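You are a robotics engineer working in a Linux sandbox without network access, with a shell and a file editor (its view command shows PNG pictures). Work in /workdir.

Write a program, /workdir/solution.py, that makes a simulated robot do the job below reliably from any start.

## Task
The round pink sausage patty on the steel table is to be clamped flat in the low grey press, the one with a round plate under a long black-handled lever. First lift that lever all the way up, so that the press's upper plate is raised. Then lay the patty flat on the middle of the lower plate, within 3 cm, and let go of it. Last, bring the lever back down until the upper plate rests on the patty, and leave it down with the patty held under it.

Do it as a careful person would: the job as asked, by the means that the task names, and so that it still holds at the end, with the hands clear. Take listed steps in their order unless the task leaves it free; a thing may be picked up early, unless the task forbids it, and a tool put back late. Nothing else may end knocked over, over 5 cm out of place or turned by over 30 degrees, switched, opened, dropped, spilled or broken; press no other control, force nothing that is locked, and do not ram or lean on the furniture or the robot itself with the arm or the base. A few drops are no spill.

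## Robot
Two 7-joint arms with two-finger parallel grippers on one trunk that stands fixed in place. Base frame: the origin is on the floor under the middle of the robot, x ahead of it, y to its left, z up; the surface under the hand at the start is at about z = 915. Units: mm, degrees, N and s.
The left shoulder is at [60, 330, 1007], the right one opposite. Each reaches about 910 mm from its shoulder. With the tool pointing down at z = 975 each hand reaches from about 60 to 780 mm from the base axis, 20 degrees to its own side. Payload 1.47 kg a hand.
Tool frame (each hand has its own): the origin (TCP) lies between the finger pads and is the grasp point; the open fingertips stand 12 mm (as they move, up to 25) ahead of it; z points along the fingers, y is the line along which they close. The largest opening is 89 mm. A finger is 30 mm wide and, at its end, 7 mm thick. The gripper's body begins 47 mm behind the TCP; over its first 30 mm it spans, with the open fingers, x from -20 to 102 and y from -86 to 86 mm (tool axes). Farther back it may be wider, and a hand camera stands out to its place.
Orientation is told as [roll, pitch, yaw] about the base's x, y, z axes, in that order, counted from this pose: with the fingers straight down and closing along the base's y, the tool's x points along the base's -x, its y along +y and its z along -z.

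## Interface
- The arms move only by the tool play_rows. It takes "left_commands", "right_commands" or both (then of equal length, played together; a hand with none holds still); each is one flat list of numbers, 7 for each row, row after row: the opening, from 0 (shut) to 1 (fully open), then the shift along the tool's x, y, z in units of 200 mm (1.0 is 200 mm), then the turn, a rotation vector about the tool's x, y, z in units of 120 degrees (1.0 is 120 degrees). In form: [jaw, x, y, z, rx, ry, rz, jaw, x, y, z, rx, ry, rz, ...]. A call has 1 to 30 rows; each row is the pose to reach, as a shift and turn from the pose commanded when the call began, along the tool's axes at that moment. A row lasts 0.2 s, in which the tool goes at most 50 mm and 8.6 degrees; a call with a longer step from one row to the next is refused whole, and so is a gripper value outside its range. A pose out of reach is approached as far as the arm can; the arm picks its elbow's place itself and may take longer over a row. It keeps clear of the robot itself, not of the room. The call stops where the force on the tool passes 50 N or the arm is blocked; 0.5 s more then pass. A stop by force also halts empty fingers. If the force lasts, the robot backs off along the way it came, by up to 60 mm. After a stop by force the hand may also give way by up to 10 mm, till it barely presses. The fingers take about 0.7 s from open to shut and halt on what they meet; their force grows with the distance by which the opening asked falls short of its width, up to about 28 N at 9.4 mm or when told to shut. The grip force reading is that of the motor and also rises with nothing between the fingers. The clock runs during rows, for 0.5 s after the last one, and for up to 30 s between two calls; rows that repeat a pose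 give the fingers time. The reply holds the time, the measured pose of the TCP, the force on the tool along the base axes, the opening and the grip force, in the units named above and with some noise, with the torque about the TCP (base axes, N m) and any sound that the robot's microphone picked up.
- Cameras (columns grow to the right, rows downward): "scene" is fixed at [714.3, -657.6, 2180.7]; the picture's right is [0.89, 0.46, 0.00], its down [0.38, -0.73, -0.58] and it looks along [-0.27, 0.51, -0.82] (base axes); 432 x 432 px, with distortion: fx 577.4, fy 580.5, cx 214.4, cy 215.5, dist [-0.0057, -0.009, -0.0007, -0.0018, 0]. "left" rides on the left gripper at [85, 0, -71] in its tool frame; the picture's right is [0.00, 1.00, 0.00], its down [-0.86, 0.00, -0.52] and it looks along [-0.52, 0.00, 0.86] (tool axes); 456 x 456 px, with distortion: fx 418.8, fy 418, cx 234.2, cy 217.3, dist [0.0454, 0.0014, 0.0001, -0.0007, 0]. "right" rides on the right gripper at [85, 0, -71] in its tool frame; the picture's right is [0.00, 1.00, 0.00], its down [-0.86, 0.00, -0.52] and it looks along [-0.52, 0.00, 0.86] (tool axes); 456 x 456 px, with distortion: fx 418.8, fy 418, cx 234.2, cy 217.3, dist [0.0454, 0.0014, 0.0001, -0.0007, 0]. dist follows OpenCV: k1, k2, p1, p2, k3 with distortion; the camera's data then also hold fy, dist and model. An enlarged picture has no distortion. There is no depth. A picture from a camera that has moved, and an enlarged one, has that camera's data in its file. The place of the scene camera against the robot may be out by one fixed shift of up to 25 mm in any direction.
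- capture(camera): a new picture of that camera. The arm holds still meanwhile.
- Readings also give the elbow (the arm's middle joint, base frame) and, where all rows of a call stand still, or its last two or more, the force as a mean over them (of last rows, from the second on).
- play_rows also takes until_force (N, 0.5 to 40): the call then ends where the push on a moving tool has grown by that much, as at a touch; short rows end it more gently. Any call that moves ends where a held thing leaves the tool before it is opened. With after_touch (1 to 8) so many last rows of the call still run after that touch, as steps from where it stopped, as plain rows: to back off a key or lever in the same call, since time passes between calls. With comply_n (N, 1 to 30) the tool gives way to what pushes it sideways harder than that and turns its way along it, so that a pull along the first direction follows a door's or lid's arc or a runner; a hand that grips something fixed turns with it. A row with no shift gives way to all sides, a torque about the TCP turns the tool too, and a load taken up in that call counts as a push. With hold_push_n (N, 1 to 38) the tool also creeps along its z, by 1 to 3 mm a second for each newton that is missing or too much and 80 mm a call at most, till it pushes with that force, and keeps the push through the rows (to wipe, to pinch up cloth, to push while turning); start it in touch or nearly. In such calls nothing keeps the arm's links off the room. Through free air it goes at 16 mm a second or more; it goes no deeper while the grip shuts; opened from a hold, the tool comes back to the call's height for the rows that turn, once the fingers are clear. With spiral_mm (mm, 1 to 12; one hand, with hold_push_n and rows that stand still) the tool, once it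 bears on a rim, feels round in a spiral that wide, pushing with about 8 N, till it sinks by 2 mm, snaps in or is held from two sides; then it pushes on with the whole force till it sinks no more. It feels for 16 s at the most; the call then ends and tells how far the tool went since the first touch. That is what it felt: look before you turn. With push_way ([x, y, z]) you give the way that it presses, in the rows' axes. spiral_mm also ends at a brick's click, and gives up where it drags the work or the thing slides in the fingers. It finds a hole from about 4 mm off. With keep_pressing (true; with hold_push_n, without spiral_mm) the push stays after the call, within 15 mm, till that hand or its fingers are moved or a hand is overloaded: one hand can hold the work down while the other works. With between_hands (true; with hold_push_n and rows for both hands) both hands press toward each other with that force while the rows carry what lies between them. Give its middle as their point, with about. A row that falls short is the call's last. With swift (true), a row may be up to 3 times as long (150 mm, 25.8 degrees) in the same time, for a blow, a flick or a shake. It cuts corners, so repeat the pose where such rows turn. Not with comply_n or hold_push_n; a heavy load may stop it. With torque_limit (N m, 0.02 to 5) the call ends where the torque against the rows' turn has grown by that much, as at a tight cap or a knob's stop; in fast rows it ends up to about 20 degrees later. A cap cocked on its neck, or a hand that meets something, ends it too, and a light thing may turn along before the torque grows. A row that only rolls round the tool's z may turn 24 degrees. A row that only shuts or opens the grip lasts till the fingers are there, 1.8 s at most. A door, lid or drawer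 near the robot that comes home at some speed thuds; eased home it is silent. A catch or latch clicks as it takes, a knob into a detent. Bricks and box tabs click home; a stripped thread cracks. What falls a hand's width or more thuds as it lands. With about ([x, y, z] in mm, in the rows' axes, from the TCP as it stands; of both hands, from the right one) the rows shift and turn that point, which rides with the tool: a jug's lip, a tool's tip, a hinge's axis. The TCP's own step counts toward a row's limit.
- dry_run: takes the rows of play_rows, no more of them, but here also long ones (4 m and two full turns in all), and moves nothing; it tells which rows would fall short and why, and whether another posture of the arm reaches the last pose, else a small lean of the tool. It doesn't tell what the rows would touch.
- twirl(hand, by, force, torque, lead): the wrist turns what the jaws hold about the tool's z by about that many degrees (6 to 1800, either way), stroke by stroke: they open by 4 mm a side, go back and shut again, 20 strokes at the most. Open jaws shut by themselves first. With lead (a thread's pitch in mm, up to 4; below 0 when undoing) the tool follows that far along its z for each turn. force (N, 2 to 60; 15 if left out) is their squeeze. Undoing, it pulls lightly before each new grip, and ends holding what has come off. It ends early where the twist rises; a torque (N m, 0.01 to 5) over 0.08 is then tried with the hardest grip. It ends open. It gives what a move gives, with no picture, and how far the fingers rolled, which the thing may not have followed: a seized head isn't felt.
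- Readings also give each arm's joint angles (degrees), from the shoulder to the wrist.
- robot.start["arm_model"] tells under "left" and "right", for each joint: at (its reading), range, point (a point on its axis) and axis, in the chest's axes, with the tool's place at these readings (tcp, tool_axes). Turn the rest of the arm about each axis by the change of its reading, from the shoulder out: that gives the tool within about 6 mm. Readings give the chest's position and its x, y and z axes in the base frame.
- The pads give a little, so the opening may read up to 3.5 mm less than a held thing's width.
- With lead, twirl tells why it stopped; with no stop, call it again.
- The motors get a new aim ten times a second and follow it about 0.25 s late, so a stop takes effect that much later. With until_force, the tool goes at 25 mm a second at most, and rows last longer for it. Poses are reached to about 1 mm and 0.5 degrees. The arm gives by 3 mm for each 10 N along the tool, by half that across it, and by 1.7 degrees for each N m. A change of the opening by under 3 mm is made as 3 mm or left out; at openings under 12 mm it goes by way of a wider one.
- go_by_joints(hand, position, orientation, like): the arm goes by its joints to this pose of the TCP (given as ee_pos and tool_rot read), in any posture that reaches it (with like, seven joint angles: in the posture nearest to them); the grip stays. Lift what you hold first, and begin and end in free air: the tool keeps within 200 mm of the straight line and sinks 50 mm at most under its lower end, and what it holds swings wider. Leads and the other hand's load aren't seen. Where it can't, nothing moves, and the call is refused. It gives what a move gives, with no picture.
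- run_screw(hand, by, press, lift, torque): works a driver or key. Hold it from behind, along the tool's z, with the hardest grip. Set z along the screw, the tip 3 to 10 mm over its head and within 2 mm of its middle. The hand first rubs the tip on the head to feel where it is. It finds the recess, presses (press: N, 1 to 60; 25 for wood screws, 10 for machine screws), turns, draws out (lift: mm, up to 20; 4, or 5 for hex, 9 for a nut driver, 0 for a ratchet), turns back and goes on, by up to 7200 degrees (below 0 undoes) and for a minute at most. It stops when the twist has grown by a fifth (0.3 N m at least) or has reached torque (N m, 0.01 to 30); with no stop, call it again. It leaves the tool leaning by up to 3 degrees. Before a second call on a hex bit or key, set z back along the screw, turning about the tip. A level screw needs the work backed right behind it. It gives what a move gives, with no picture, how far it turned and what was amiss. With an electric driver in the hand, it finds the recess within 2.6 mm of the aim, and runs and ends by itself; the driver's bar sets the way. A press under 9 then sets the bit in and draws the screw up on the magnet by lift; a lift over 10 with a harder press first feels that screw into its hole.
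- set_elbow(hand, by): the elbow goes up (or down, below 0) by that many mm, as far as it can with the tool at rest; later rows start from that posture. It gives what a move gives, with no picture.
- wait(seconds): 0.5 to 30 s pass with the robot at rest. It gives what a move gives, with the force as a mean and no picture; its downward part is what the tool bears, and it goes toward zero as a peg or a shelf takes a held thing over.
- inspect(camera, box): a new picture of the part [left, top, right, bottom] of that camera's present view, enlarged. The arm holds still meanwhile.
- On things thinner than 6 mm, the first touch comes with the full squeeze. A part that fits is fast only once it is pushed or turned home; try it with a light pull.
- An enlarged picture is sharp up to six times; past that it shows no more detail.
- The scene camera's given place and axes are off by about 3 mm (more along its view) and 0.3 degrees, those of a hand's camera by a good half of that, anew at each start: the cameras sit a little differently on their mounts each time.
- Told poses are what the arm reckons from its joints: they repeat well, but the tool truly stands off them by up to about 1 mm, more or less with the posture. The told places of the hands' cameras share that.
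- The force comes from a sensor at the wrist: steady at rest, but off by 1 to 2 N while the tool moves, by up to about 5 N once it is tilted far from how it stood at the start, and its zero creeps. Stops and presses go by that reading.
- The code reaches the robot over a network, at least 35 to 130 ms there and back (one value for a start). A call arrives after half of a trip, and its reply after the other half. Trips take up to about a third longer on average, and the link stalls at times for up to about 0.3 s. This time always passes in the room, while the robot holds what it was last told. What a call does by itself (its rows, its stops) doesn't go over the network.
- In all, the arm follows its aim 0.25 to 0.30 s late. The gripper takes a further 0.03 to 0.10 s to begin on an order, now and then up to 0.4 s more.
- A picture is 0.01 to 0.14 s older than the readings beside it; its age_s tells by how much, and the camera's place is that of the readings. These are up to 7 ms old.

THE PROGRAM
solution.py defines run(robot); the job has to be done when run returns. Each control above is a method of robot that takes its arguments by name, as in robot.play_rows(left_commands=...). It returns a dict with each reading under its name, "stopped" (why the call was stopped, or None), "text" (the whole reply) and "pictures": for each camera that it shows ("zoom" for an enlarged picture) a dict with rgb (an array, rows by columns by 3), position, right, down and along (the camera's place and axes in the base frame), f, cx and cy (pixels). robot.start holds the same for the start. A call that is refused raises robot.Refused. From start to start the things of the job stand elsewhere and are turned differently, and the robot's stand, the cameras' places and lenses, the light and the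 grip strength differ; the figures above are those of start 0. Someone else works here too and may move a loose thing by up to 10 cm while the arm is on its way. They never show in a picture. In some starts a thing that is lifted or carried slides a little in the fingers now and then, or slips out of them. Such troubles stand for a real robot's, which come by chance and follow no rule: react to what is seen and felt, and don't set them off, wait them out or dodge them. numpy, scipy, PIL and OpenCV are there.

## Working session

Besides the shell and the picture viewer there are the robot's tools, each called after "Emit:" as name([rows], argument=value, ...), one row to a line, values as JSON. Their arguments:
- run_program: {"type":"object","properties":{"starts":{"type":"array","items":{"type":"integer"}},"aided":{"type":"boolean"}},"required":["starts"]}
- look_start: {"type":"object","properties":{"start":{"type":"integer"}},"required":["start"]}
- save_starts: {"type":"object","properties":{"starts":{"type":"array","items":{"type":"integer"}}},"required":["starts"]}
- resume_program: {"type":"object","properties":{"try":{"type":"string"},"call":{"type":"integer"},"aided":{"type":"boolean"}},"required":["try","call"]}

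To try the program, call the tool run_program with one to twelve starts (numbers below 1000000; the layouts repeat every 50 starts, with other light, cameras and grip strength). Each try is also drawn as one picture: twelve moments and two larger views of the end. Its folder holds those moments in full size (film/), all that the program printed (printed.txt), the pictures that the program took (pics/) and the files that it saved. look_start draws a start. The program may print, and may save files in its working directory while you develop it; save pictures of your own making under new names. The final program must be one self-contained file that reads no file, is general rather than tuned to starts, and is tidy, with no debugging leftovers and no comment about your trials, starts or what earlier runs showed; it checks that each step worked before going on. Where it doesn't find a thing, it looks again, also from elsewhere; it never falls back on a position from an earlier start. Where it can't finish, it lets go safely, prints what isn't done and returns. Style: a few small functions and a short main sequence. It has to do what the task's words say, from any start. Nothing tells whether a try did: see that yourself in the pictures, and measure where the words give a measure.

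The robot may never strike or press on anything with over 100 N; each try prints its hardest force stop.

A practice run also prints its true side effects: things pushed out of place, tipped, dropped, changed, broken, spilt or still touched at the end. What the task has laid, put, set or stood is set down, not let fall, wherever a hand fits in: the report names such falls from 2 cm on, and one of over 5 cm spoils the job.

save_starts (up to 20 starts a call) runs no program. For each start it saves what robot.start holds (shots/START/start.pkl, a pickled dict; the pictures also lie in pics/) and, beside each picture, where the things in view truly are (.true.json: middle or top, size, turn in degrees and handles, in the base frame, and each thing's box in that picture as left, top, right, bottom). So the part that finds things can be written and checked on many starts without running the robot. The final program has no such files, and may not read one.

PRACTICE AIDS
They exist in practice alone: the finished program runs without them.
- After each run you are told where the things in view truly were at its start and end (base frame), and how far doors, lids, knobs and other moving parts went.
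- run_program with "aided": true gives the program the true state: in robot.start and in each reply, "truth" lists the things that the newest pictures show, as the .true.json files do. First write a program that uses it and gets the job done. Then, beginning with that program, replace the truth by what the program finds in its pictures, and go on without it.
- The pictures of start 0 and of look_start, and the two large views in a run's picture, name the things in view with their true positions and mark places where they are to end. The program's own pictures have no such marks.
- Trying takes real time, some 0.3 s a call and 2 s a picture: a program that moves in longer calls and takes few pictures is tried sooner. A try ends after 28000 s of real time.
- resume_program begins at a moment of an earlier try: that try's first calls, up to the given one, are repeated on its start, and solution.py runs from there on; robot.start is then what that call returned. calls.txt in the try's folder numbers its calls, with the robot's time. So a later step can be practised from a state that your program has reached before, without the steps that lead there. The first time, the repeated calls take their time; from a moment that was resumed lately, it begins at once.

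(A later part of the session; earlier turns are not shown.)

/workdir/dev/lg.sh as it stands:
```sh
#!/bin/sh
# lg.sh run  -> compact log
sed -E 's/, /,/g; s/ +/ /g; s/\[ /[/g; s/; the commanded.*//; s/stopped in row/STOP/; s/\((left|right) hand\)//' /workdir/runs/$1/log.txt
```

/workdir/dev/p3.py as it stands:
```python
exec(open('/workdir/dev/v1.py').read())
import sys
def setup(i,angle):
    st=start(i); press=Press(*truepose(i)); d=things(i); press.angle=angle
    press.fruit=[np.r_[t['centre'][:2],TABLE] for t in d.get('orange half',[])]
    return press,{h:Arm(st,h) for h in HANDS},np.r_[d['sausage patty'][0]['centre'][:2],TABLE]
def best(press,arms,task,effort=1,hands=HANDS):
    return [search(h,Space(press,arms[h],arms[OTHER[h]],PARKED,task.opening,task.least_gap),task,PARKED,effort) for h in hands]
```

View /workdir/runs/020_start107/film.png

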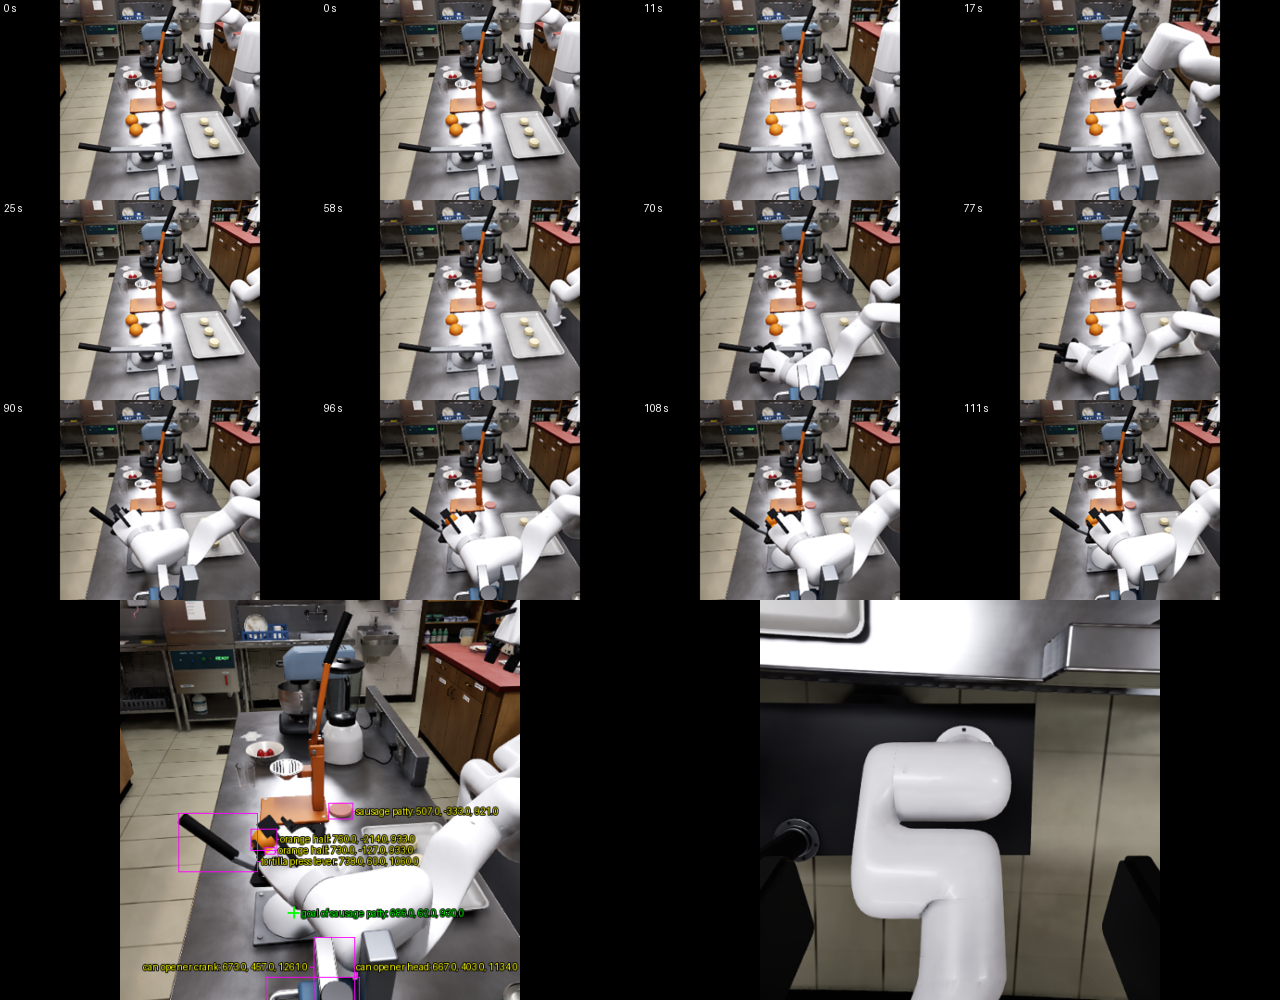

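```bash
cd /workdir && dev/lg.sh 020_start107 | grep -vE "^(left|right)_" | cut -c1-250
```

```text
#1 capture {'camera': 'scene'}
>> fit_press Press [615.2 49.2 358. ] fruit [] [0.3s]
>> search Plan left score 0.89 room 1.00 choice [45. 11. 74. 0.] q [51. 32. -51. 56. 33. 67. -14.] [0.1s]
>> search Plan right score 0.86 room 1.00 choice [52. 22. 84. 0.] q [56. 34. -50. 57. 38. 62. -27.] [0.1s]
#2 go_b dq1 4.6 r [291.3,-326.6,1248.5] [4.6,6.1,-26.0] F [0.1,-0.2,-0.4] op 88.9 0.2 q [58 -42 -28 96 -12 120 -124] 
#3 go_b dq1 6.0 r [253.2,-323.5,1269.9] [2.6,14.7,-50.9] F [0.8,0.5,-0.4] op 88.9 0.0 q [56 -43 -27 93 -4 125 -96] 
#4 go_b dq0 7.3 r [202.5,-352.5,1297.3] [4.8,10.9,-85.2] F [0.0,0.2,0.0] op 88.9 0.1 q [34 -48 -16 93 -4 126 -75] 
#5 go_b dq1 8.5 r [155.5,-345.9,1315.4] [9.1,9.4,-119.8] F [0.3,-0.1,0.0] op 88.9 0.1 q [11 -52 -5 92 -2 127 -54] 
#6 go_b dq0 9.9 r [118.9,-341.0,1338.4] [6.7,15.0,-149.5] F [-0.2,0.0,-0.1] op 88.9 0.0 q [5 -53 -2 86 -1 131 -27] 
#7 go_b dq0 11.2 r [80.4,-330.0,1355.2] [0.1,20.1,-179.9] F [0.7,0.0,-0.4] op 88.9 0.1 q [0 -55 0 80 0 135 0] 
#8 go_b dq0 13.4 l [440.3,197.0,1229.7] [6.0,-10.9,26.0] F [0.1,-0.1,-0.1] op 88.9 0.1 q [95 -17 -51 83 -27 108 -117] 
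#9 go_b dq4 14.7 l [473.7,159.8,1198.0] [5.0,-23.8,50.4] F [-0.1,0.5,-0.1] op 88.9 0.0 q [91 -2 -53 83 -26 102 -95] 
#10 go_b dq4 16.1 l [524.2,119.3,1201.8] [-11.5,-4.0,79.7] F [-0.1,-0.4,-0.1] op 88.9 0.2 q [70 4 -45 78 -4 89 -76] 
#11 go_b dq1 17.3 l [600.7,105.2,1237.5] [-13.7,21.9,107.2] F [0.4,0.2,0.2] op 88.9 0.1 q [59 11 -48 71 20 78 -57] 
#12 go_b dq1 18.6 l [658.8,84.2,1232.8] [-9.7,29.4,131.7] F [0.1,0.3,-0.4] op 88.9 0.1 q [55 21 -49 64 26 72 -35] 
#13 go_b dq2 19.8 l [714.3,64.6,1214.8] [-0.3,35.1,157.3] F [-0.3,0.4,0.2] op 88.9 0.0 q [50 32 -49 55 32 67 -13] 
#14 capture {'camera': 'left'}
>> fit_press Press [610.4 67.2 357.4] fruit [] [0.2s]
>> note_fruit None [array([733.5,-129.5, 915. ])] [0.1s]
#15 go_b dq3 21.6 l [570.1,228.1,1324.7] [15.5,26.9,170.1] F [-0.5,-0.1,0.2] op 88.9 0.0 q [36 3 -36 64 21 89 -8] 
#16 go_b dq0 23.1 l [335.1,322.1,1388.5] [14.1,22.9,172.2] F [0.1,0.6,-0.3] op 88.9 0.0 q [16 -26 -16 72 10 112 -4] 
#17 go_b dq0 25.2 l [81.4,330.6,1355.7] [-0.1,20.0,179.7] F [-0.3,0.1,-0.2] op 88.9 0.1 q [0 -55 0 80 0 135 0] 
#18 capture {'camera': 'scene'}
>> fit_press Press [616.5 50.8 357.4] fruit [] [0.2s]
>> note_fruit None [array([735.5,-133.2, 915. ]),array([756.3,-221. , 915. ])] [0.1s]
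 disc [509.5 -342.5 915. ] 0.78
>> find_patty [509.5 -342.5 915. ] [0.1s]
>> search Plan left score 0.17 room 0.32 choice [41. 13. 11. 86. 23. 99. 86.] q [-123. -75. 96. 92. 155. 77. -38.] [0.7s]
>> search Plan right score 0.03 room 0.06 choice [86. 0. 0. 15. 47. 0. 97.] q [61. 57. -60. 85. 149. 47. -53.] [0.7s]
>> search Plan left score 0.18 room 0.36 choice [26. 20. 0. 86. 25. 100. 79.] q [59. 74. -84. 94. 155. 77. -39.] [3.3s]
>> search Plan right score 0.06 room 0.11 choice [55. 25. 0. 12. 79. 0. 28.] q [70. 78. -84. 87. 160. 53. -34.] [3.1s]
>> search Plan left score 0.19 room 0.36 choice [6. 43. 0. 86. 24. 100. 75.] q [-121. -73. 97. 94. 155. 77. -40.] [4.5s]
>> search Plan right score 0.06 room 0.11 choice [58. 37. 0. 12. 76. 0. 28.] q [71. 78. -84. 87. 160. 53. -34.] [4.2s]
>> search Plan left score 0.18 room 0.36 choice [15. 0. 0. 86. 26. 100. 82.] q [-121. -74. 96. 94. 155. 77. -39.] [4.4s]
>> search Plan right score 0.06 room 0.11 choice [93. 22. 0. 12. 80. 0. 26.] q [71. 79. -85. 87. 160. 54. -33.] [4.4s]
>> search Plan left score 0.18 room 0.36 choice [15. 37. 0. 86. 25. 100. 81.] q [59. 74. -84. 94. 155. 77. -39.] [4.5s]
>> search Plan right score 0.06 room 0.11 choice [52. 25. 0. 12. 80. 1. 30.] q [70. 78. -84. 87. 160. 53. -34.] [4.4s]
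#19 play n3 57.7 l [80.5,330.1,1355.6] [0.0,20.0,179.9] F [-0.3,0.6,0.1] op 56.2 0.0 q [0 -55 0 80 0 135 0] 
#20 go_b dq2 60.3 l [185.1,337.5,1392.9] [-10.3,29.7,179.6] F [0.1,0.2,-0.1] op 56.2 0.0 q [-26 -50 4 83 5 116 -17] 
#21 go_b dq3 61.6 l [261.3,426.5,1428.7] [-26.3,35.3,178.1] F [-0.4,1.0,-0.2] op 56.2 0.1 q [-53 -46 7 86 10 97 -34] 
#22 go_b dq4 63.0 l [419.2,339.4,1422.1] [-28.2,39.6,160.1] F [-0.1,0.4,0.1] op 56.2 0.1 q [-65 -43 25 86 31 85 -38] 
#23 go_b dq4 64.2 l [552.2,272.3,1391.7] [-22.4,47.7,151.0] F [-0.4,0.7,-0.3] op 56.2 0.1 q [-79 -40 43 86 51 73 -42] 
#24 go_b dq25 65.7 l [648.2,121.1,1284.4] [5.5,53.6,159.6] F [-0.5,1.2,0.0] op 56.2 0.0 q [-81 -32 72 90 64 55 -38] 
#25 go_b dq3 67.8 l [733.9,64.9,1148.6] [46.1,49.8,-171.3] F [-0.9,0.2,-0.7] op 56.2 0.1 q [-108 -60 81 91 120 74 -42] 
#26 go_b dq2 70.0 l [802.1,121.4,1008.0] [77.4,33.3,-141.7] F [-1.1,0.4,-0.4] op 56.2 0.1 q [-121 -71 98 94 153 76 -41] 
#27 play n6 74.2 l [863.8,60.4,992.2] [77.8,33.6,-141.4] F [-1.0,1.0,-0.2] op 56.2 0.1 q [-131 -78 102 68 156 61 -36] 
#28 play n3 76.6 l [863.6,59.1,992.0] [77.7,33.6,-141.7] F [-5.0,-0.8,-0.2] op 24.1 27.9 q [-131 -78 102 68 156 61 -36] 
#29 play n3 78.4 l [863.6,59.1,991.9] [77.7,33.6,-141.6] F [-1.0,0.7,-0.4] op 30.2 0.1 q [-131 -78 102 68 156 61 -36] 
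#30 play n3 80.7 l [861.8,70.4,1018.6] [79.6,37.5,-145.2] F [6.7,4.3,-17.9] op 33.5 9.5 q [-134 -76 101 68 156 68 -40] 
>> feel_lever (8.640709254508177,5039.048888699901) [0.0s]
#31 play n3 82.9 l [850.9,73.4,1059.4] [82.1,43.6,-148.9] F [12.8,6.4,-15.2] op 33.5 9.7 q [-135 -74 99 69 157 75 -45] 
>> feel_lever (17.710116412188476,5044.386969012956) [0.0s]
#32 play n3 85.2 l [833.4,76.6,1096.8] [82.9,50.3,-153.6] F [14.6,7.3,-14.0] op 33.8 10.6 q [-135 -72 97 70 156 83 -50] 
>> feel_lever (26.560632365352106,5237.400787813542) [0.0s]
#33 play n3 87.4 l [809.9,79.8,1130.9] [81.6,57.6,-159.5] F [17.6,8.8,-11.3] op 34.6 10.9 q [-135 -69 94 73 154 90 -56] 
>> feel_lever (35.4118262030403,5344.358301407886) [0.0s]
#34 play n3 90.5 l [771.9,67.0,1165.7] [78.8,64.8,-168.4] F [-1.4,0.4,-0.7] op 30.2 0.1 q [-132 -66 91 76 153 98 -61] 
>> feel_lever (48.859968115117674,-29.054732229847808) [0.0s]
#35 play n3 91.9 l [771.9,67.0,1165.7] [78.8,64.8,-168.4] F [-1.5,0.6,-0.7] op 56.5 0.0 q [-132 -66 91 76 153 98 -61] 
#36 play n6 96.0 l [732.5,102.8,1168.6] [77.8,64.6,-173.7] F [-0.9,0.0,-0.8] op 56.5 0.1 q [-131 -62 90 84 148 109 -65] STOP 6 : the arm was blocked (hand on something outside)
#37 play n3 97.2 l [728.9,103.9,1171.4] [79.1,65.0,-167.8] F [-0.9,0.6,-0.6] op 56.5 0.0 q [-126 -62 88 91 147 105 -65] 
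#38 play n3 99.2 l [728.5,106.6,1173.1] [78.1,65.2,-171.1] F [-1.1,0.5,-0.6] op 56.5 0.1 q [-128 -62 89 88 148 108 -65] STOP 3 : the arm was blocked (hand on something outside)
#39 play n2 100.2 l [725.4,108.1,1174.8] [79.3,64.7,-167.6] F [-1.0,0.5,-0.4] op 56.5 0.1 q [-125 -62 87 92 147 106 -65] 
#40 play n3 102.2 l [725.2,116.4,1176.4] [79.0,64.8,-169.6] F [-1.0,0.0,-1.5] op 56.5 0.1 q [-128 -61 89 90 146 108 -65] STOP 3 : the arm was blocked
#41 play n1 103.1 l [720.5,109.3,1177.9] [78.9,64.9,-169.1] F [-1.1,0.1,-0.3] op 56.5 0.0 q [-126 -61 88 92 146 107 -65] 
#42 play n3 105.0 l [723.3,119.4,1177.6] [78.4,64.8,-170.2] F [-1.4,0.2,-0.7] op 56.5 0.2 q [-128 -60 89 90 146 108 -66] STOP 3 : the arm was blocked
#43 play n1 105.8 l [719.4,119.3,1180.0] [78.5,64.8,-168.6] F [-1.0,0.1,-0.3] op 56.5 0.1 q [-126 -60 87 92 145 107 -66] 
#44 play n2 107.2 l [719.8,118.9,1178.9] [78.1,64.7,-170.3] F [-1.3,0.2,-0.4] op 56.5 0.1 q [-127 -60 88 91 145 108 -66] STOP 2 : the arm was blocked (hand on something outside)
#45 play n1 108.3 l [717.5,118.7,1179.2] [78.3,64.7,-169.2] F [-1.0,0.3,-0.4] op 56.5 0.2 q [-126 -60 88 92 144 108 -66] STOP 1 : the arm was blocked
#46 play n2 109.7 l [716.3,117.8,1179.0] [77.9,64.4,-171.0] F [-1.1,0.6,-0.2] op 56.5 0.1 q [-127 -59 88 91 144 109 -66] STOP 2 : the arm was blocked
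#47 play n2 110.9 l [713.7,117.5,1180.2] [78.6,64.8,-168.9] F [-1.1,0.5,-0.5] op 56.5 0.0 q [-125 -59 88 94 144 108 -66] STOP 2 : the arm was blocked
The patty is not clamped in the press: the left hand could not be drawn back
```

View /workdir/runs/020_start123/film.png

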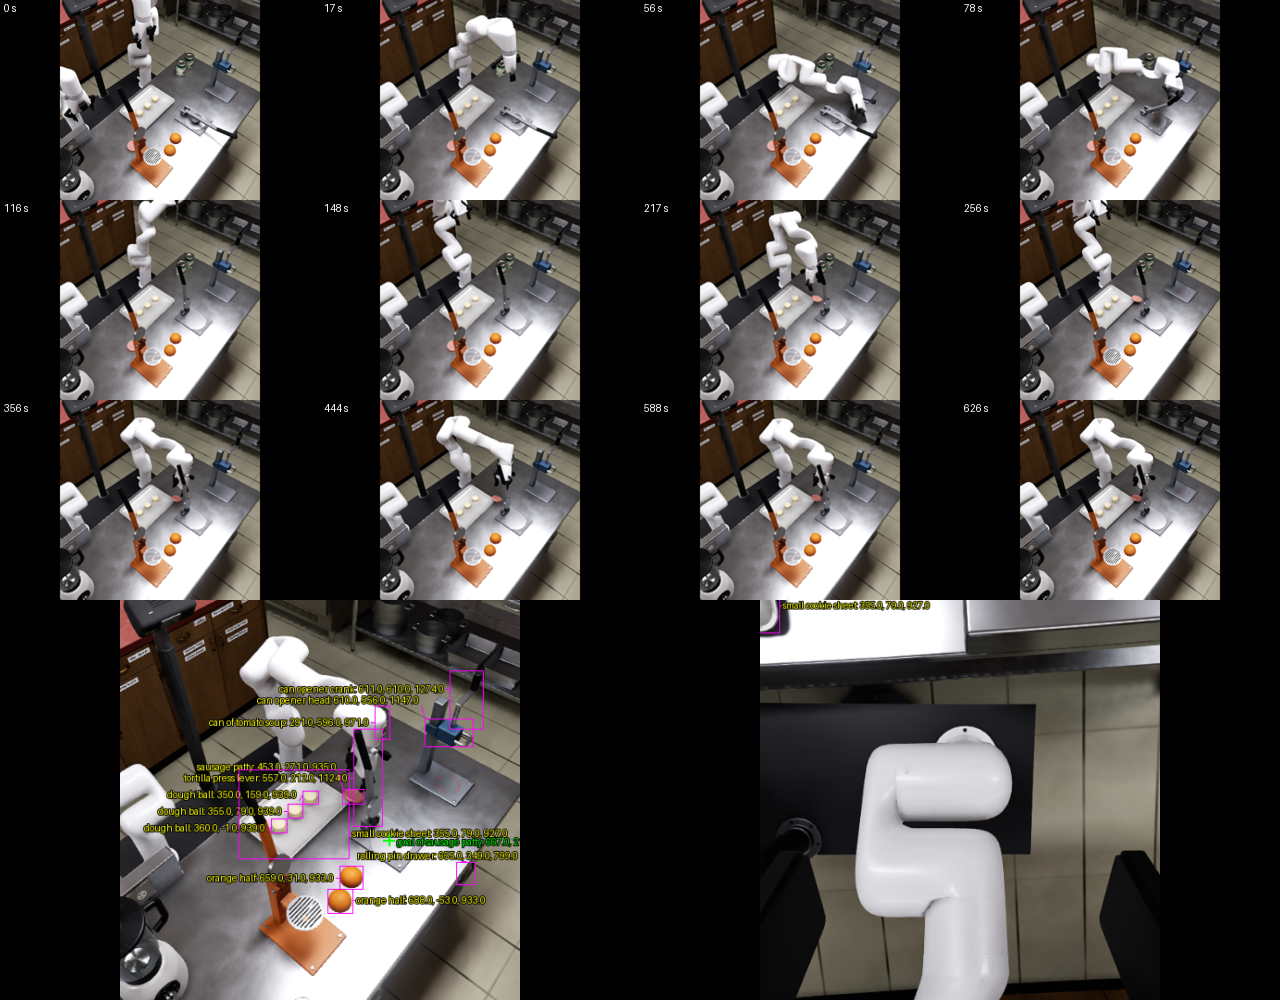

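```bash
cd /workdir && dev/lg.sh 020_start123 | grep -vE "^(left|right)_|>> search|go_b|feel_lever|note_fruit" | sed -n '/work_lever/,$p' | cut -c1-190 | head -150
```

```text
>> work_lever True angle 100.8 [12.7s]
#61 capture {'camera': 'scene'}
>> lever_angle 100.5 [0.0s]
#62 capture {'camera': 'scene'}
 disc [501.8 -184.5 915. ] 0.56
>> find_patty [501.8 -184.5 915. ] [0.0s]
>> plan_move (carry_task,[507.9 381.6 915. ],Plan left score 0.67 room 1.00 choice [30. 47. 65. 64. 52. 28. 47. 37.] q [55. 24. 0. 83. -17. 60. -129.]) [21.6s]
#63 play n3 147.5 l [80.7,330.0,1356.1] [0.1,20.0,179.8] F [0.1,-0.2,-0.2] op 89.0 0.0 q [0 -55 0 80 0 135 0] 
#70 capture {'camera': 'left'}
 disc [508.5 -192.1 915. ] 0.83
>> find_patty [508.5 -192.1 915. ] [0.1s]
#71 play n5 162.2 l [495.4,-189.8,972.3] [0.1,-20.6,-11.2] F [0.2,-0.3,0.1] op 89.0 0.1 q [53 30 2 80 -18 56 -129] 
#72 capture {'camera': 'left'}
 disc [506.7 -191.7 915. ] 0.89
>> find_patty [506.7 -191.7 915. ] [0.1s]
>> home_in Plan left score 0.67 room 1.00 choice [30. 47. 65. 64. 52. 28. 47. 37.] q [55. 24. 0. 83. -17. 60. -129.] [1.6s]
#73 play n18 166.8 l [505.5,-190.8,939.0] [0.1,-20.6,-11.6] F [-0.2,-0.1,0.1] op 89.0 0.0 q [52 33 2 82 -19 51 -128] 
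>> ease_down True [0.0s]
#74 play n3 168.4 l [504.9,-191.3,940.6] [-0.2,-20.4,-11.5] F [-0.3,0.4,3.3] op 73.6 8.2 q [52 33 2 82 -18 51 -129] 
#75 play n5 170.1 l [507.0,-191.2,976.9] [0.1,-20.7,-11.6] F [0.2,-0.5,-0.6] op 73.6 8.7 q [51 32 3 78 -18 57 -130] 
>> lift_patty True [0.0s]
#76 play n30 173.7 l [511.5,73.6,977.5] [-0.4,-20.5,11.2] F [0.0,0.2,-0.2] op 67.8 0.0 q [39 -1 -5 121 -20 46 -122] STOP 15 : the held thing left the tool
>> carry_patty None [0.0s]
#77 play n3 175.1 l [511.4,73.4,977.4] [-0.3,-20.5,11.0] F [0.3,-0.5,0.0] op 89.0 0.0 q [39 -1 -5 121 -20 46 -123] 
#78 play n6 179.2 l [481.6,67.8,1057.4] [-0.3,-20.5,10.9] F [0.0,-0.5,-0.2] op 89.0 0.1 q [40 -8 -2 116 -18 59 -124] 
#79 capture {'camera': 'left'}
 disc [515.4 34.1 915. ] 0.75
>> find_patty [515.4 34.1 915. ] [0.1s]
>> plan_move (carry_task,[507.9 381.6 915. ],Plan left score 0.57 room 0.97 choice [38. 48. 64. 36. 29. 94. 4. 59.] q [74. 0. -37. 111. -7. 58. -146.]) [13.6s]
#83 capture {'camera': 'left'}
 disc [515.9 34.5 915. ] 0.78
>> find_patty [515.9 34.5 915. ] [0.1s]
#84 play n5 200.3 l [504.9,35.5,972.5] [0.1,-12.8,-6.2] F [0.4,0.0,0.1] op 89.0 0.0 q [40 4 -4 114 -8 50 -146] 
#85 capture {'camera': 'left'}
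 disc [516.7 34.6 915. ] 0.69
>> find_patty [516.7 34.6 915. ] [0.1s]
>> home_in Plan left score 0.57 room 0.97 choice [38. 48. 64. 36. 29. 94. 4. 59.] q [74. 0. -37. 111. -7. 58. -146.] [0.5s]
#86 play n18 204.9 l [513.0,34.5,937.7] [-0.2,-13.2,-6.6] F [0.0,-0.2,0.0] op 89.0 0.0 q [39 7 -4 117 -8 44 -147] 
>> ease_down True [0.0s]
#87 play n3 206.4 l [512.9,34.5,938.3] [-0.2,-13.2,-6.5] F [0.1,-0.3,0.5] op 73.9 8.9 q [39 7 -4 117 -8 45 -146] 
#88 play n5 208.1 l [512.5,35.2,970.5] [0.1,-12.9,-6.6] F [0.2,-0.5,-0.6] op 73.9 9.1 q [39 5 -4 113 -8 50 -147] 
>> lift_patty True [0.0s]
#89 play n25 211.2 l [449.9,269.4,972.7] [-0.3,-12.8,5.6] F [0.8,-0.1,1.9] op 70.4 0.0 q [26 -24 -15 142 -13 50 -155] STOP 14 : the held thing left the tool
>> carry_patty None [0.0s]
#90 play n3 212.7 l [449.8,269.5,972.6] [-0.2,-12.7,5.6] F [0.3,-0.2,0.3] op 89.0 0.0 q [26 -24 -15 142 -13 50 -155] 
#91 play n6 216.8 l [431.4,267.7,1055.8] [-0.3,-12.8,5.6] F [0.2,-0.5,0.0] op 89.0 0.0 q [27 -31 -12 134 -12 65 -155] 
#92 capture {'camera': 'left'}
 disc [480. 256. 915.] 0.58
>> find_patty [480. 256. 915.] [0.1s]
>> plan_move (carry_task,[667.7 220.8 930. ],Plan left score 0.52 room 0.84 choice [63. 99. 0. 41. 51. 79. 99. 23.] q [-3. -24. 16. 135. -1. 57. 30.]) [4.3s]
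#100 capture {'camera': 'left'}
 disc [449.1 260.3 915. ] 0.72
>> find_patty [449.1 260.3 915. ] [0.1s]
>> home_in None [1.3s]
#101 capture {'camera': 'left'}
 disc [449.1 260.1 915. ] 0.72
>> find_patty [449.1 260.1 915. ] [0.1s]
>> plan_move (carry_task,[667.7 220.8 930. ],Plan left score 0.73 room 0.82 choice [43. 24. 40. 0. 59. 80. 8. 27.] q [-60. -28. 53. 122. 29. 80. 59.]) [4.2s]
#109 capture {'camera': 'left'}
 disc [456.8 239.3 915. ] 0.47
>> find_patty None [0.1s]
>> home_in None [1.3s]
#110 capture {'camera': 'left'}
 disc [456.7 239.3 915. ] 0.47
>> find_patty None [0.1s]
#115 capture {'camera': 'scene'}
 disc [449.4 290.2 915. ] 0.56
>> find_patty [449.4 290.2 915. ] [0.0s]
>> plan_move (carry_task,[667.7 220.8 930. ],Plan left score 0.70 room 0.90 choice [42. 27. 38. 35. 78. 70. 62. 26.] q [-60. -27. 49. 124. 28. 79. 65.]) [4.2s]
#121 capture {'camera': 'left'}
 disc [459.3 260.2 915. ] 0.53
>> find_patty [459.3 260.2 915. ] [0.1s]
>> home_in None [1.2s]
#122 capture {'camera': 'left'}
 disc [459.3 260.2 915. ] 0.53
>> find_patty [459.3 260.2 915. ] [0.1s]
>> plan_move (carry_task,[667.7 220.8 930. ],Plan left score 0.72 room 0.84 choice [42. 24. 42. 70. 59. 79. 4. 94.] q [-65. -27. 57. 120. 30. 81. 58.]) [4.0s]
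#126 capture {'camera': 'left'}
 disc [458.5 261.1 915. ] 0.5
>> find_patty [458.5 261.1 915. ] [0.1s]
>> home_in None [1.2s]
#127 capture {'camera': 'left'}
 disc [458.6 261.1 915. ] 0.5
>> find_patty [458.6 261.1 915. ] [0.1s]
>> plan_move (carry_task,[667.7 220.8 930. ],Plan left score 0.74 room 0.85 choice [43. 23. 42. 46. 52. 87. 41. 34.] q [-64. -26. 57. 120. 29. 81. 57.]) [3.7s]
#133 capture {'camera': 'left'}
 disc [458.1 261.6 915. ] 0.5
>> find_patty [458.1 261.6 915. ] [0.1s]
#134 play n5 296.5 l [459.9,267.3,971.1] [0.0,-7.7,-106.5] F [-0.4,0.1,-0.1] op 89.0 0.1 q [-65 -26 62 126 32 73 55] 
#135 capture {'camera': 'left'}
 disc [449.5 220.7 915. ] 0.5
>> find_patty [449.5 220.7 915. ] [0.1s]
#136 play n4 298.3 l [462.1,274.6,1021.8] [0.0,-7.7,-106.5] F [0.0,-0.4,-0.5] op 89.0 0.1 q [-66 -27 58 120 30 81 56] 
>> home_in None [1.3s]
#137 capture {'camera': 'left'}
 disc [457.8 261.4 915. ] 0.5
>> find_patty [457.8 261.4 915. ] [0.1s]
>> plan_move (carry_task,[667.7 220.8 930. ],Plan left score 0.75 room 0.84 choice [43. 23. 42. 29. 50. 85. 44. 17.] q [-66. -27. 58. 120. 30. 81. 56.]) [3.9s]
#138 capture {'camera': 'left'}
 disc [458.1 261.6 915. ] 0.5
>> find_patty [458.1 261.6 915. ] [0.1s]
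#139 play n5 305.8 l [459.7,268.4,971.2] [0.0,-7.7,-106.5] F [0.0,-0.3,0.0] op 89.0 0.2 q [-66 -27 62 126 32 73 55] 
#140 capture {'camera': 'left'}
 disc [449.9 220.6 915. ] 0.5
>> find_patty [449.9 220.6 915. ] [0.1s]
#141 play n4 307.6 l [461.9,273.7,1021.3] [0.1,-7.6,-106.5] F [0.2,-0.2,0.4] op 89.0 0.0 q [-65 -27 57 120 30 81 56] 
>> home_in None [0.4s]
#142 capture {'camera': 'left'}
 disc [458.1 261.6 915. ] 0.5
>> find_patty [458.1 261.6 915. ] [0.1s]
>> plan_move (carry_task,[667.7 220.8 930. ],Plan left score 0.75 room 0.84 choice [43. 24. 42. 18. 53. 84. 8. 100.] q [-66. -28. 58. 120. 31. 81. 56.]) [3.9s]
#146 capture {'camera': 'left'}
 disc [458.3 261.4 915. ] 0.5
>> find_patty [458.3 261.4 915. ] [0.1s]
#147 play n5 320.2 l [460.1,268.0,972.0] [-0.1,-7.4,-105.7] F [0.1,-0.3,-0.2] op 89.0 0.1 q [-66 -27 62 126 32 73 56] 
#148 capture {'camera': 'left'}
 disc [450.5 221.6 915. ] 0.5
>> find_patty [450.5 221.6 915. ] [0.1s]
#149 play n4 321.9 l [461.7,274.2,1021.1] [-0.2,-7.8,-105.7] F [0.1,-0.5,-0.3] op 89.0 0.0 q [-66 -28 58 120 30 81 56] 
>> home_in None [1.4s]
#150 capture {'camera': 'left'}
 disc [458.3 261.4 915. ] 0.5
>> find_patty [458.3 261.4 915. ] [0.1s]
>> plan_move (carry_task,[667.7 220.8 930. ],Plan left score 0.74 room 0.82 choice [42. 24. 40. 3. 60. 85. 0. 85.] q [-61. -25. 54. 121. 28. 79. 61.]) [4.1s]
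#156 capture {'camera': 'left'}
 disc [459. 260.7 915. ] 0.5
>> find_patty [459. 260.7 915. ] [0.1s]
#157 play n5 337.5 l [460.1,267.0,971.1] [-0.3,-8.3,-101.7] F [0.0,0.0,0.1] op 89.0 0.0 q [-58 -22 56 127 28 70 64] 
#158 capture {'camera': 'left'}
 disc [451.9 219. 915. ] 0.53
>> find_patty [451.9 219. 915. ] [0.1s]
#159 play n4 339.2 l [461.8,274.3,1021.9] [0.2,-7.7,-102.3] F [0.1,-0.3,-0.3] op 89.0 0.1 q [-57 -23 52 121 26 78 63] 
>> home_in None [1.4s]
#160 capture {'camera': 'left'}
 disc [458.6 261. 915. ] 0.5
>> find_patty [458.6 261. 915. ] [0.1s]
>> plan_move (carry_task,[667.7 220.8 930. ],Plan left score 0.71 room 0.86 choice [43. 24. 41. 85. 83. 76. 43. 95.] q [-58. -23. 53. 120. 26. 79. 61.]) [3.9s]
#166 capture {'camera': 'left'}
 disc [458.6 260.9 915. ] 0.5
>> find_patty [458.6 260.9 915. ] [0.1s]
#167 play n5 354.5 l [460.0,267.0,971.0] [-0.1,-7.2,-103.9] F [0.0,-0.3,0.0] op 89.0 0.0 q [-55 -20 54 128 25 69 64] 
#168 capture {'camera': 'left'}
 disc [451. 220.2 915. ] 0.5
>> find_patty [451. 220.2 915. ] [0.1s]
#169 play n4 356.3 l [462.0,274.2,1022.1] [0.1,-7.9,-104.0] F [0.1,-0.6,0.0] op 89.0 0.0 q [-54 -21 50 121 24 78 63] 
>> home_in None [1.3s]
#170 capture {'camera': 'left'}
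 disc [458.3 261.1 915. ] 0.5
>> find_patty [458.3 261.1 915. ] [0.1s]
>> plan_move (carry_task,[667.7 220.8 930. ],Plan left score 0.74 room 0.81 choice [42. 24. 41. 1. 59. 85. 9. 51.] q [-54. -22. 50. 121. 24. 78. 64.]) [3.8s]
```

```bash
cd /workdir/dev && cat pk.py && ls ../runs/020_start123/pics | head -50
```

```text
from p3 import *
import glob
ims=[]
for a in sys.argv[1:]:
    r,n=a.split(':'); pic=load(glob.glob(f'/workdir/runs/{r}/pics/{n}_*.png')[0])
    ims.append(np.vstack([pic['rgb'],np.repeat((pinkness(pic)*255).astype(np.uint8)[...,None],3,2)]))
ims=[cv2.resize(i,(380,760)) for i in ims]
cv2.imwrite('/workdir/pics/x.png',np.hstack(ims)[:,:,::-1])
000_left.json
000_left.png
000_right.json
000_right.png
000_scene.json
000_scene.png
001_scene.json
001_scene.png
016_left.json
016_left.png
021_scene.json
021_scene.png
080_scene.json
080_scene.png
081_scene.json
081_scene.png
091_left.json
091_left.png
093_left.json
093_left.png
102_left.json
102_left.png
107_left.json
107_left.png
109_left.json
109_left.png
118_left.json
118_left.png
127_left.json
127_left.png
128_left.json
128_left.png
137_left.json
137_left.png
138_left.json
138_left.png
144_scene.json
144_scene.png
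150_left.json
150_left.png
151_left.json
151_left.png
156_left.json
156_left.png
157_left.json
157_left.png
164_left.json
164_left.png
166_left.json
166_left.png
```

```bash
cd /workdir/dev && python3 pk.py 020_start123:109 020_start123:118 020_start123:127 020_start123:164 020_start123:166 >/dev/null; sed -n 112,122p ../runs/020_start123/calls.txt
```

```text
112 254.0 s go_by_joints
113 255.5 s go_by_joints
114 255.7 s capture
115 263.3 s go_by_joints
116 264.7 s go_by_joints
117 266.0 s go_by_joints
118 267.3 s go_by_joints
119 268.8 s go_by_joints
120 268.9 s capture
121 269.2 s capture
122 276.5 s go_by_joints
```

View /workdir/pics/x.png

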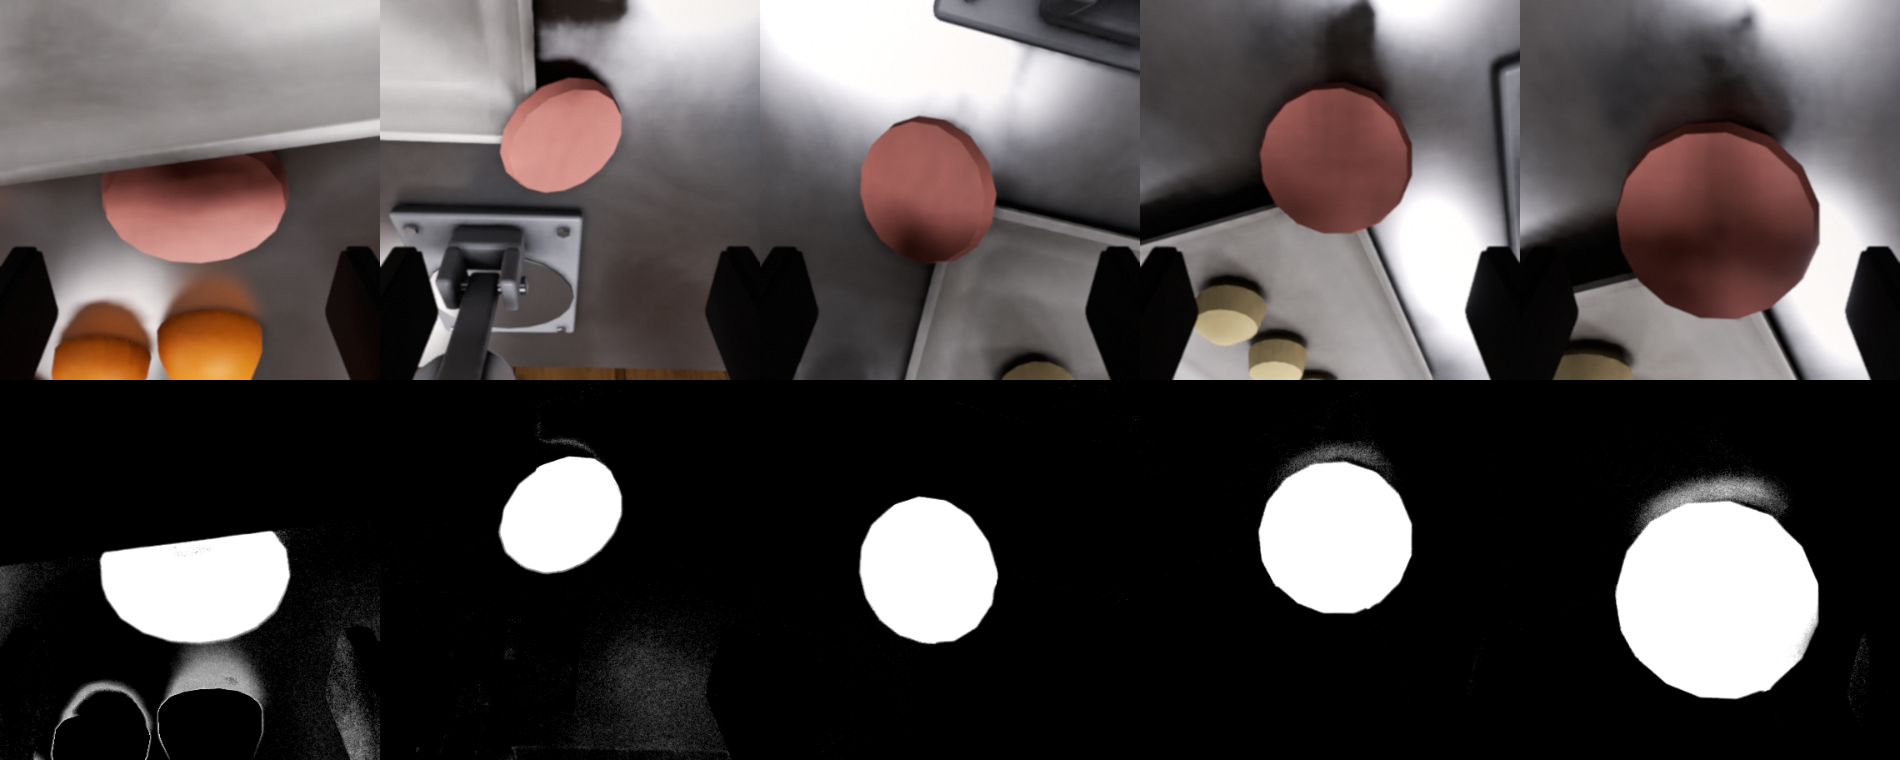

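```bash
cd /workdir && rm -rf src_bak5 && cp -r src src_bak5 && cd dev && cat sub.py && cat p3.py | head -40 && ls . ../shots | tr '\n' ' '
```

```text
def sub(f, a, b):
    s=open(f).read(); assert s.count(a)==1, (f,a,s.count(a)); open(f,'w').write(s.replace(a,b))
def span(f, a, b, new):
    s=open(f).read(); i=s.index(a); j=s.index(b,i) if b else len(s); open(f,'w').write(s[:i]+new+s[j:])
A,B,C,D,E=['/workdir/src/'+n for n in 'a_model.py b_vision.py c_plan.py d_move.py e_job.py'.split()]
exec(open('/workdir/dev/v1.py').read())
import sys
def setup(i,angle):
    st=start(i); press=Press(*truepose(i)); d=things(i); press.angle=angle
    press.fruit=[np.r_[t['centre'][:2],TABLE] for t in d.get('orange half',[])]
    return press,{h:Arm(st,h) for h in HANDS},np.r_[d['sausage patty'][0]['centre'][:2],TABLE]
def best(press,arms,task,effort=1,hands=HANDS):
    return [search(h,Space(press,arms[h],arms[OTHER[h]],PARKED,task.opening,task.least_gap),task,PARKED,effort) for h in hands]
.: cmpq.py col.py d41.py data013.pkl e1.py e2.py e3.py e4.py e5.py e6.py ev.py ev2.py ev3.py ev3r.py fp.py kin.py lag.py lg.sh lib0.py log.py ov41.py p1.py p10.py p2.py p3.py p4.py p5.py p6.py p7.py p8.py p9.py pk.py scenefit0.pkl scenefit1.pkl sheet.py sub.py t1.py t2.py t3.py t4.py t5.py t6.py t7.py t8.py t9.py tq.py tr.py tri.py v1.py v10.py v2.py v2a.txt v2b.txt v3.py v4.py v5.py v6.py v6a.txt v6b.txt v7.py v8.py v9.py  ../shots: 0 1 10 11 12 13 14 15 16 17 18 19 2 20 21 22 23 24 25 26 27 28 29 3 30 31 33 34 35 36 37 38 39 4 40 41 42 43 44 45 46 47 48 49 5 6 7 8 9 
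```

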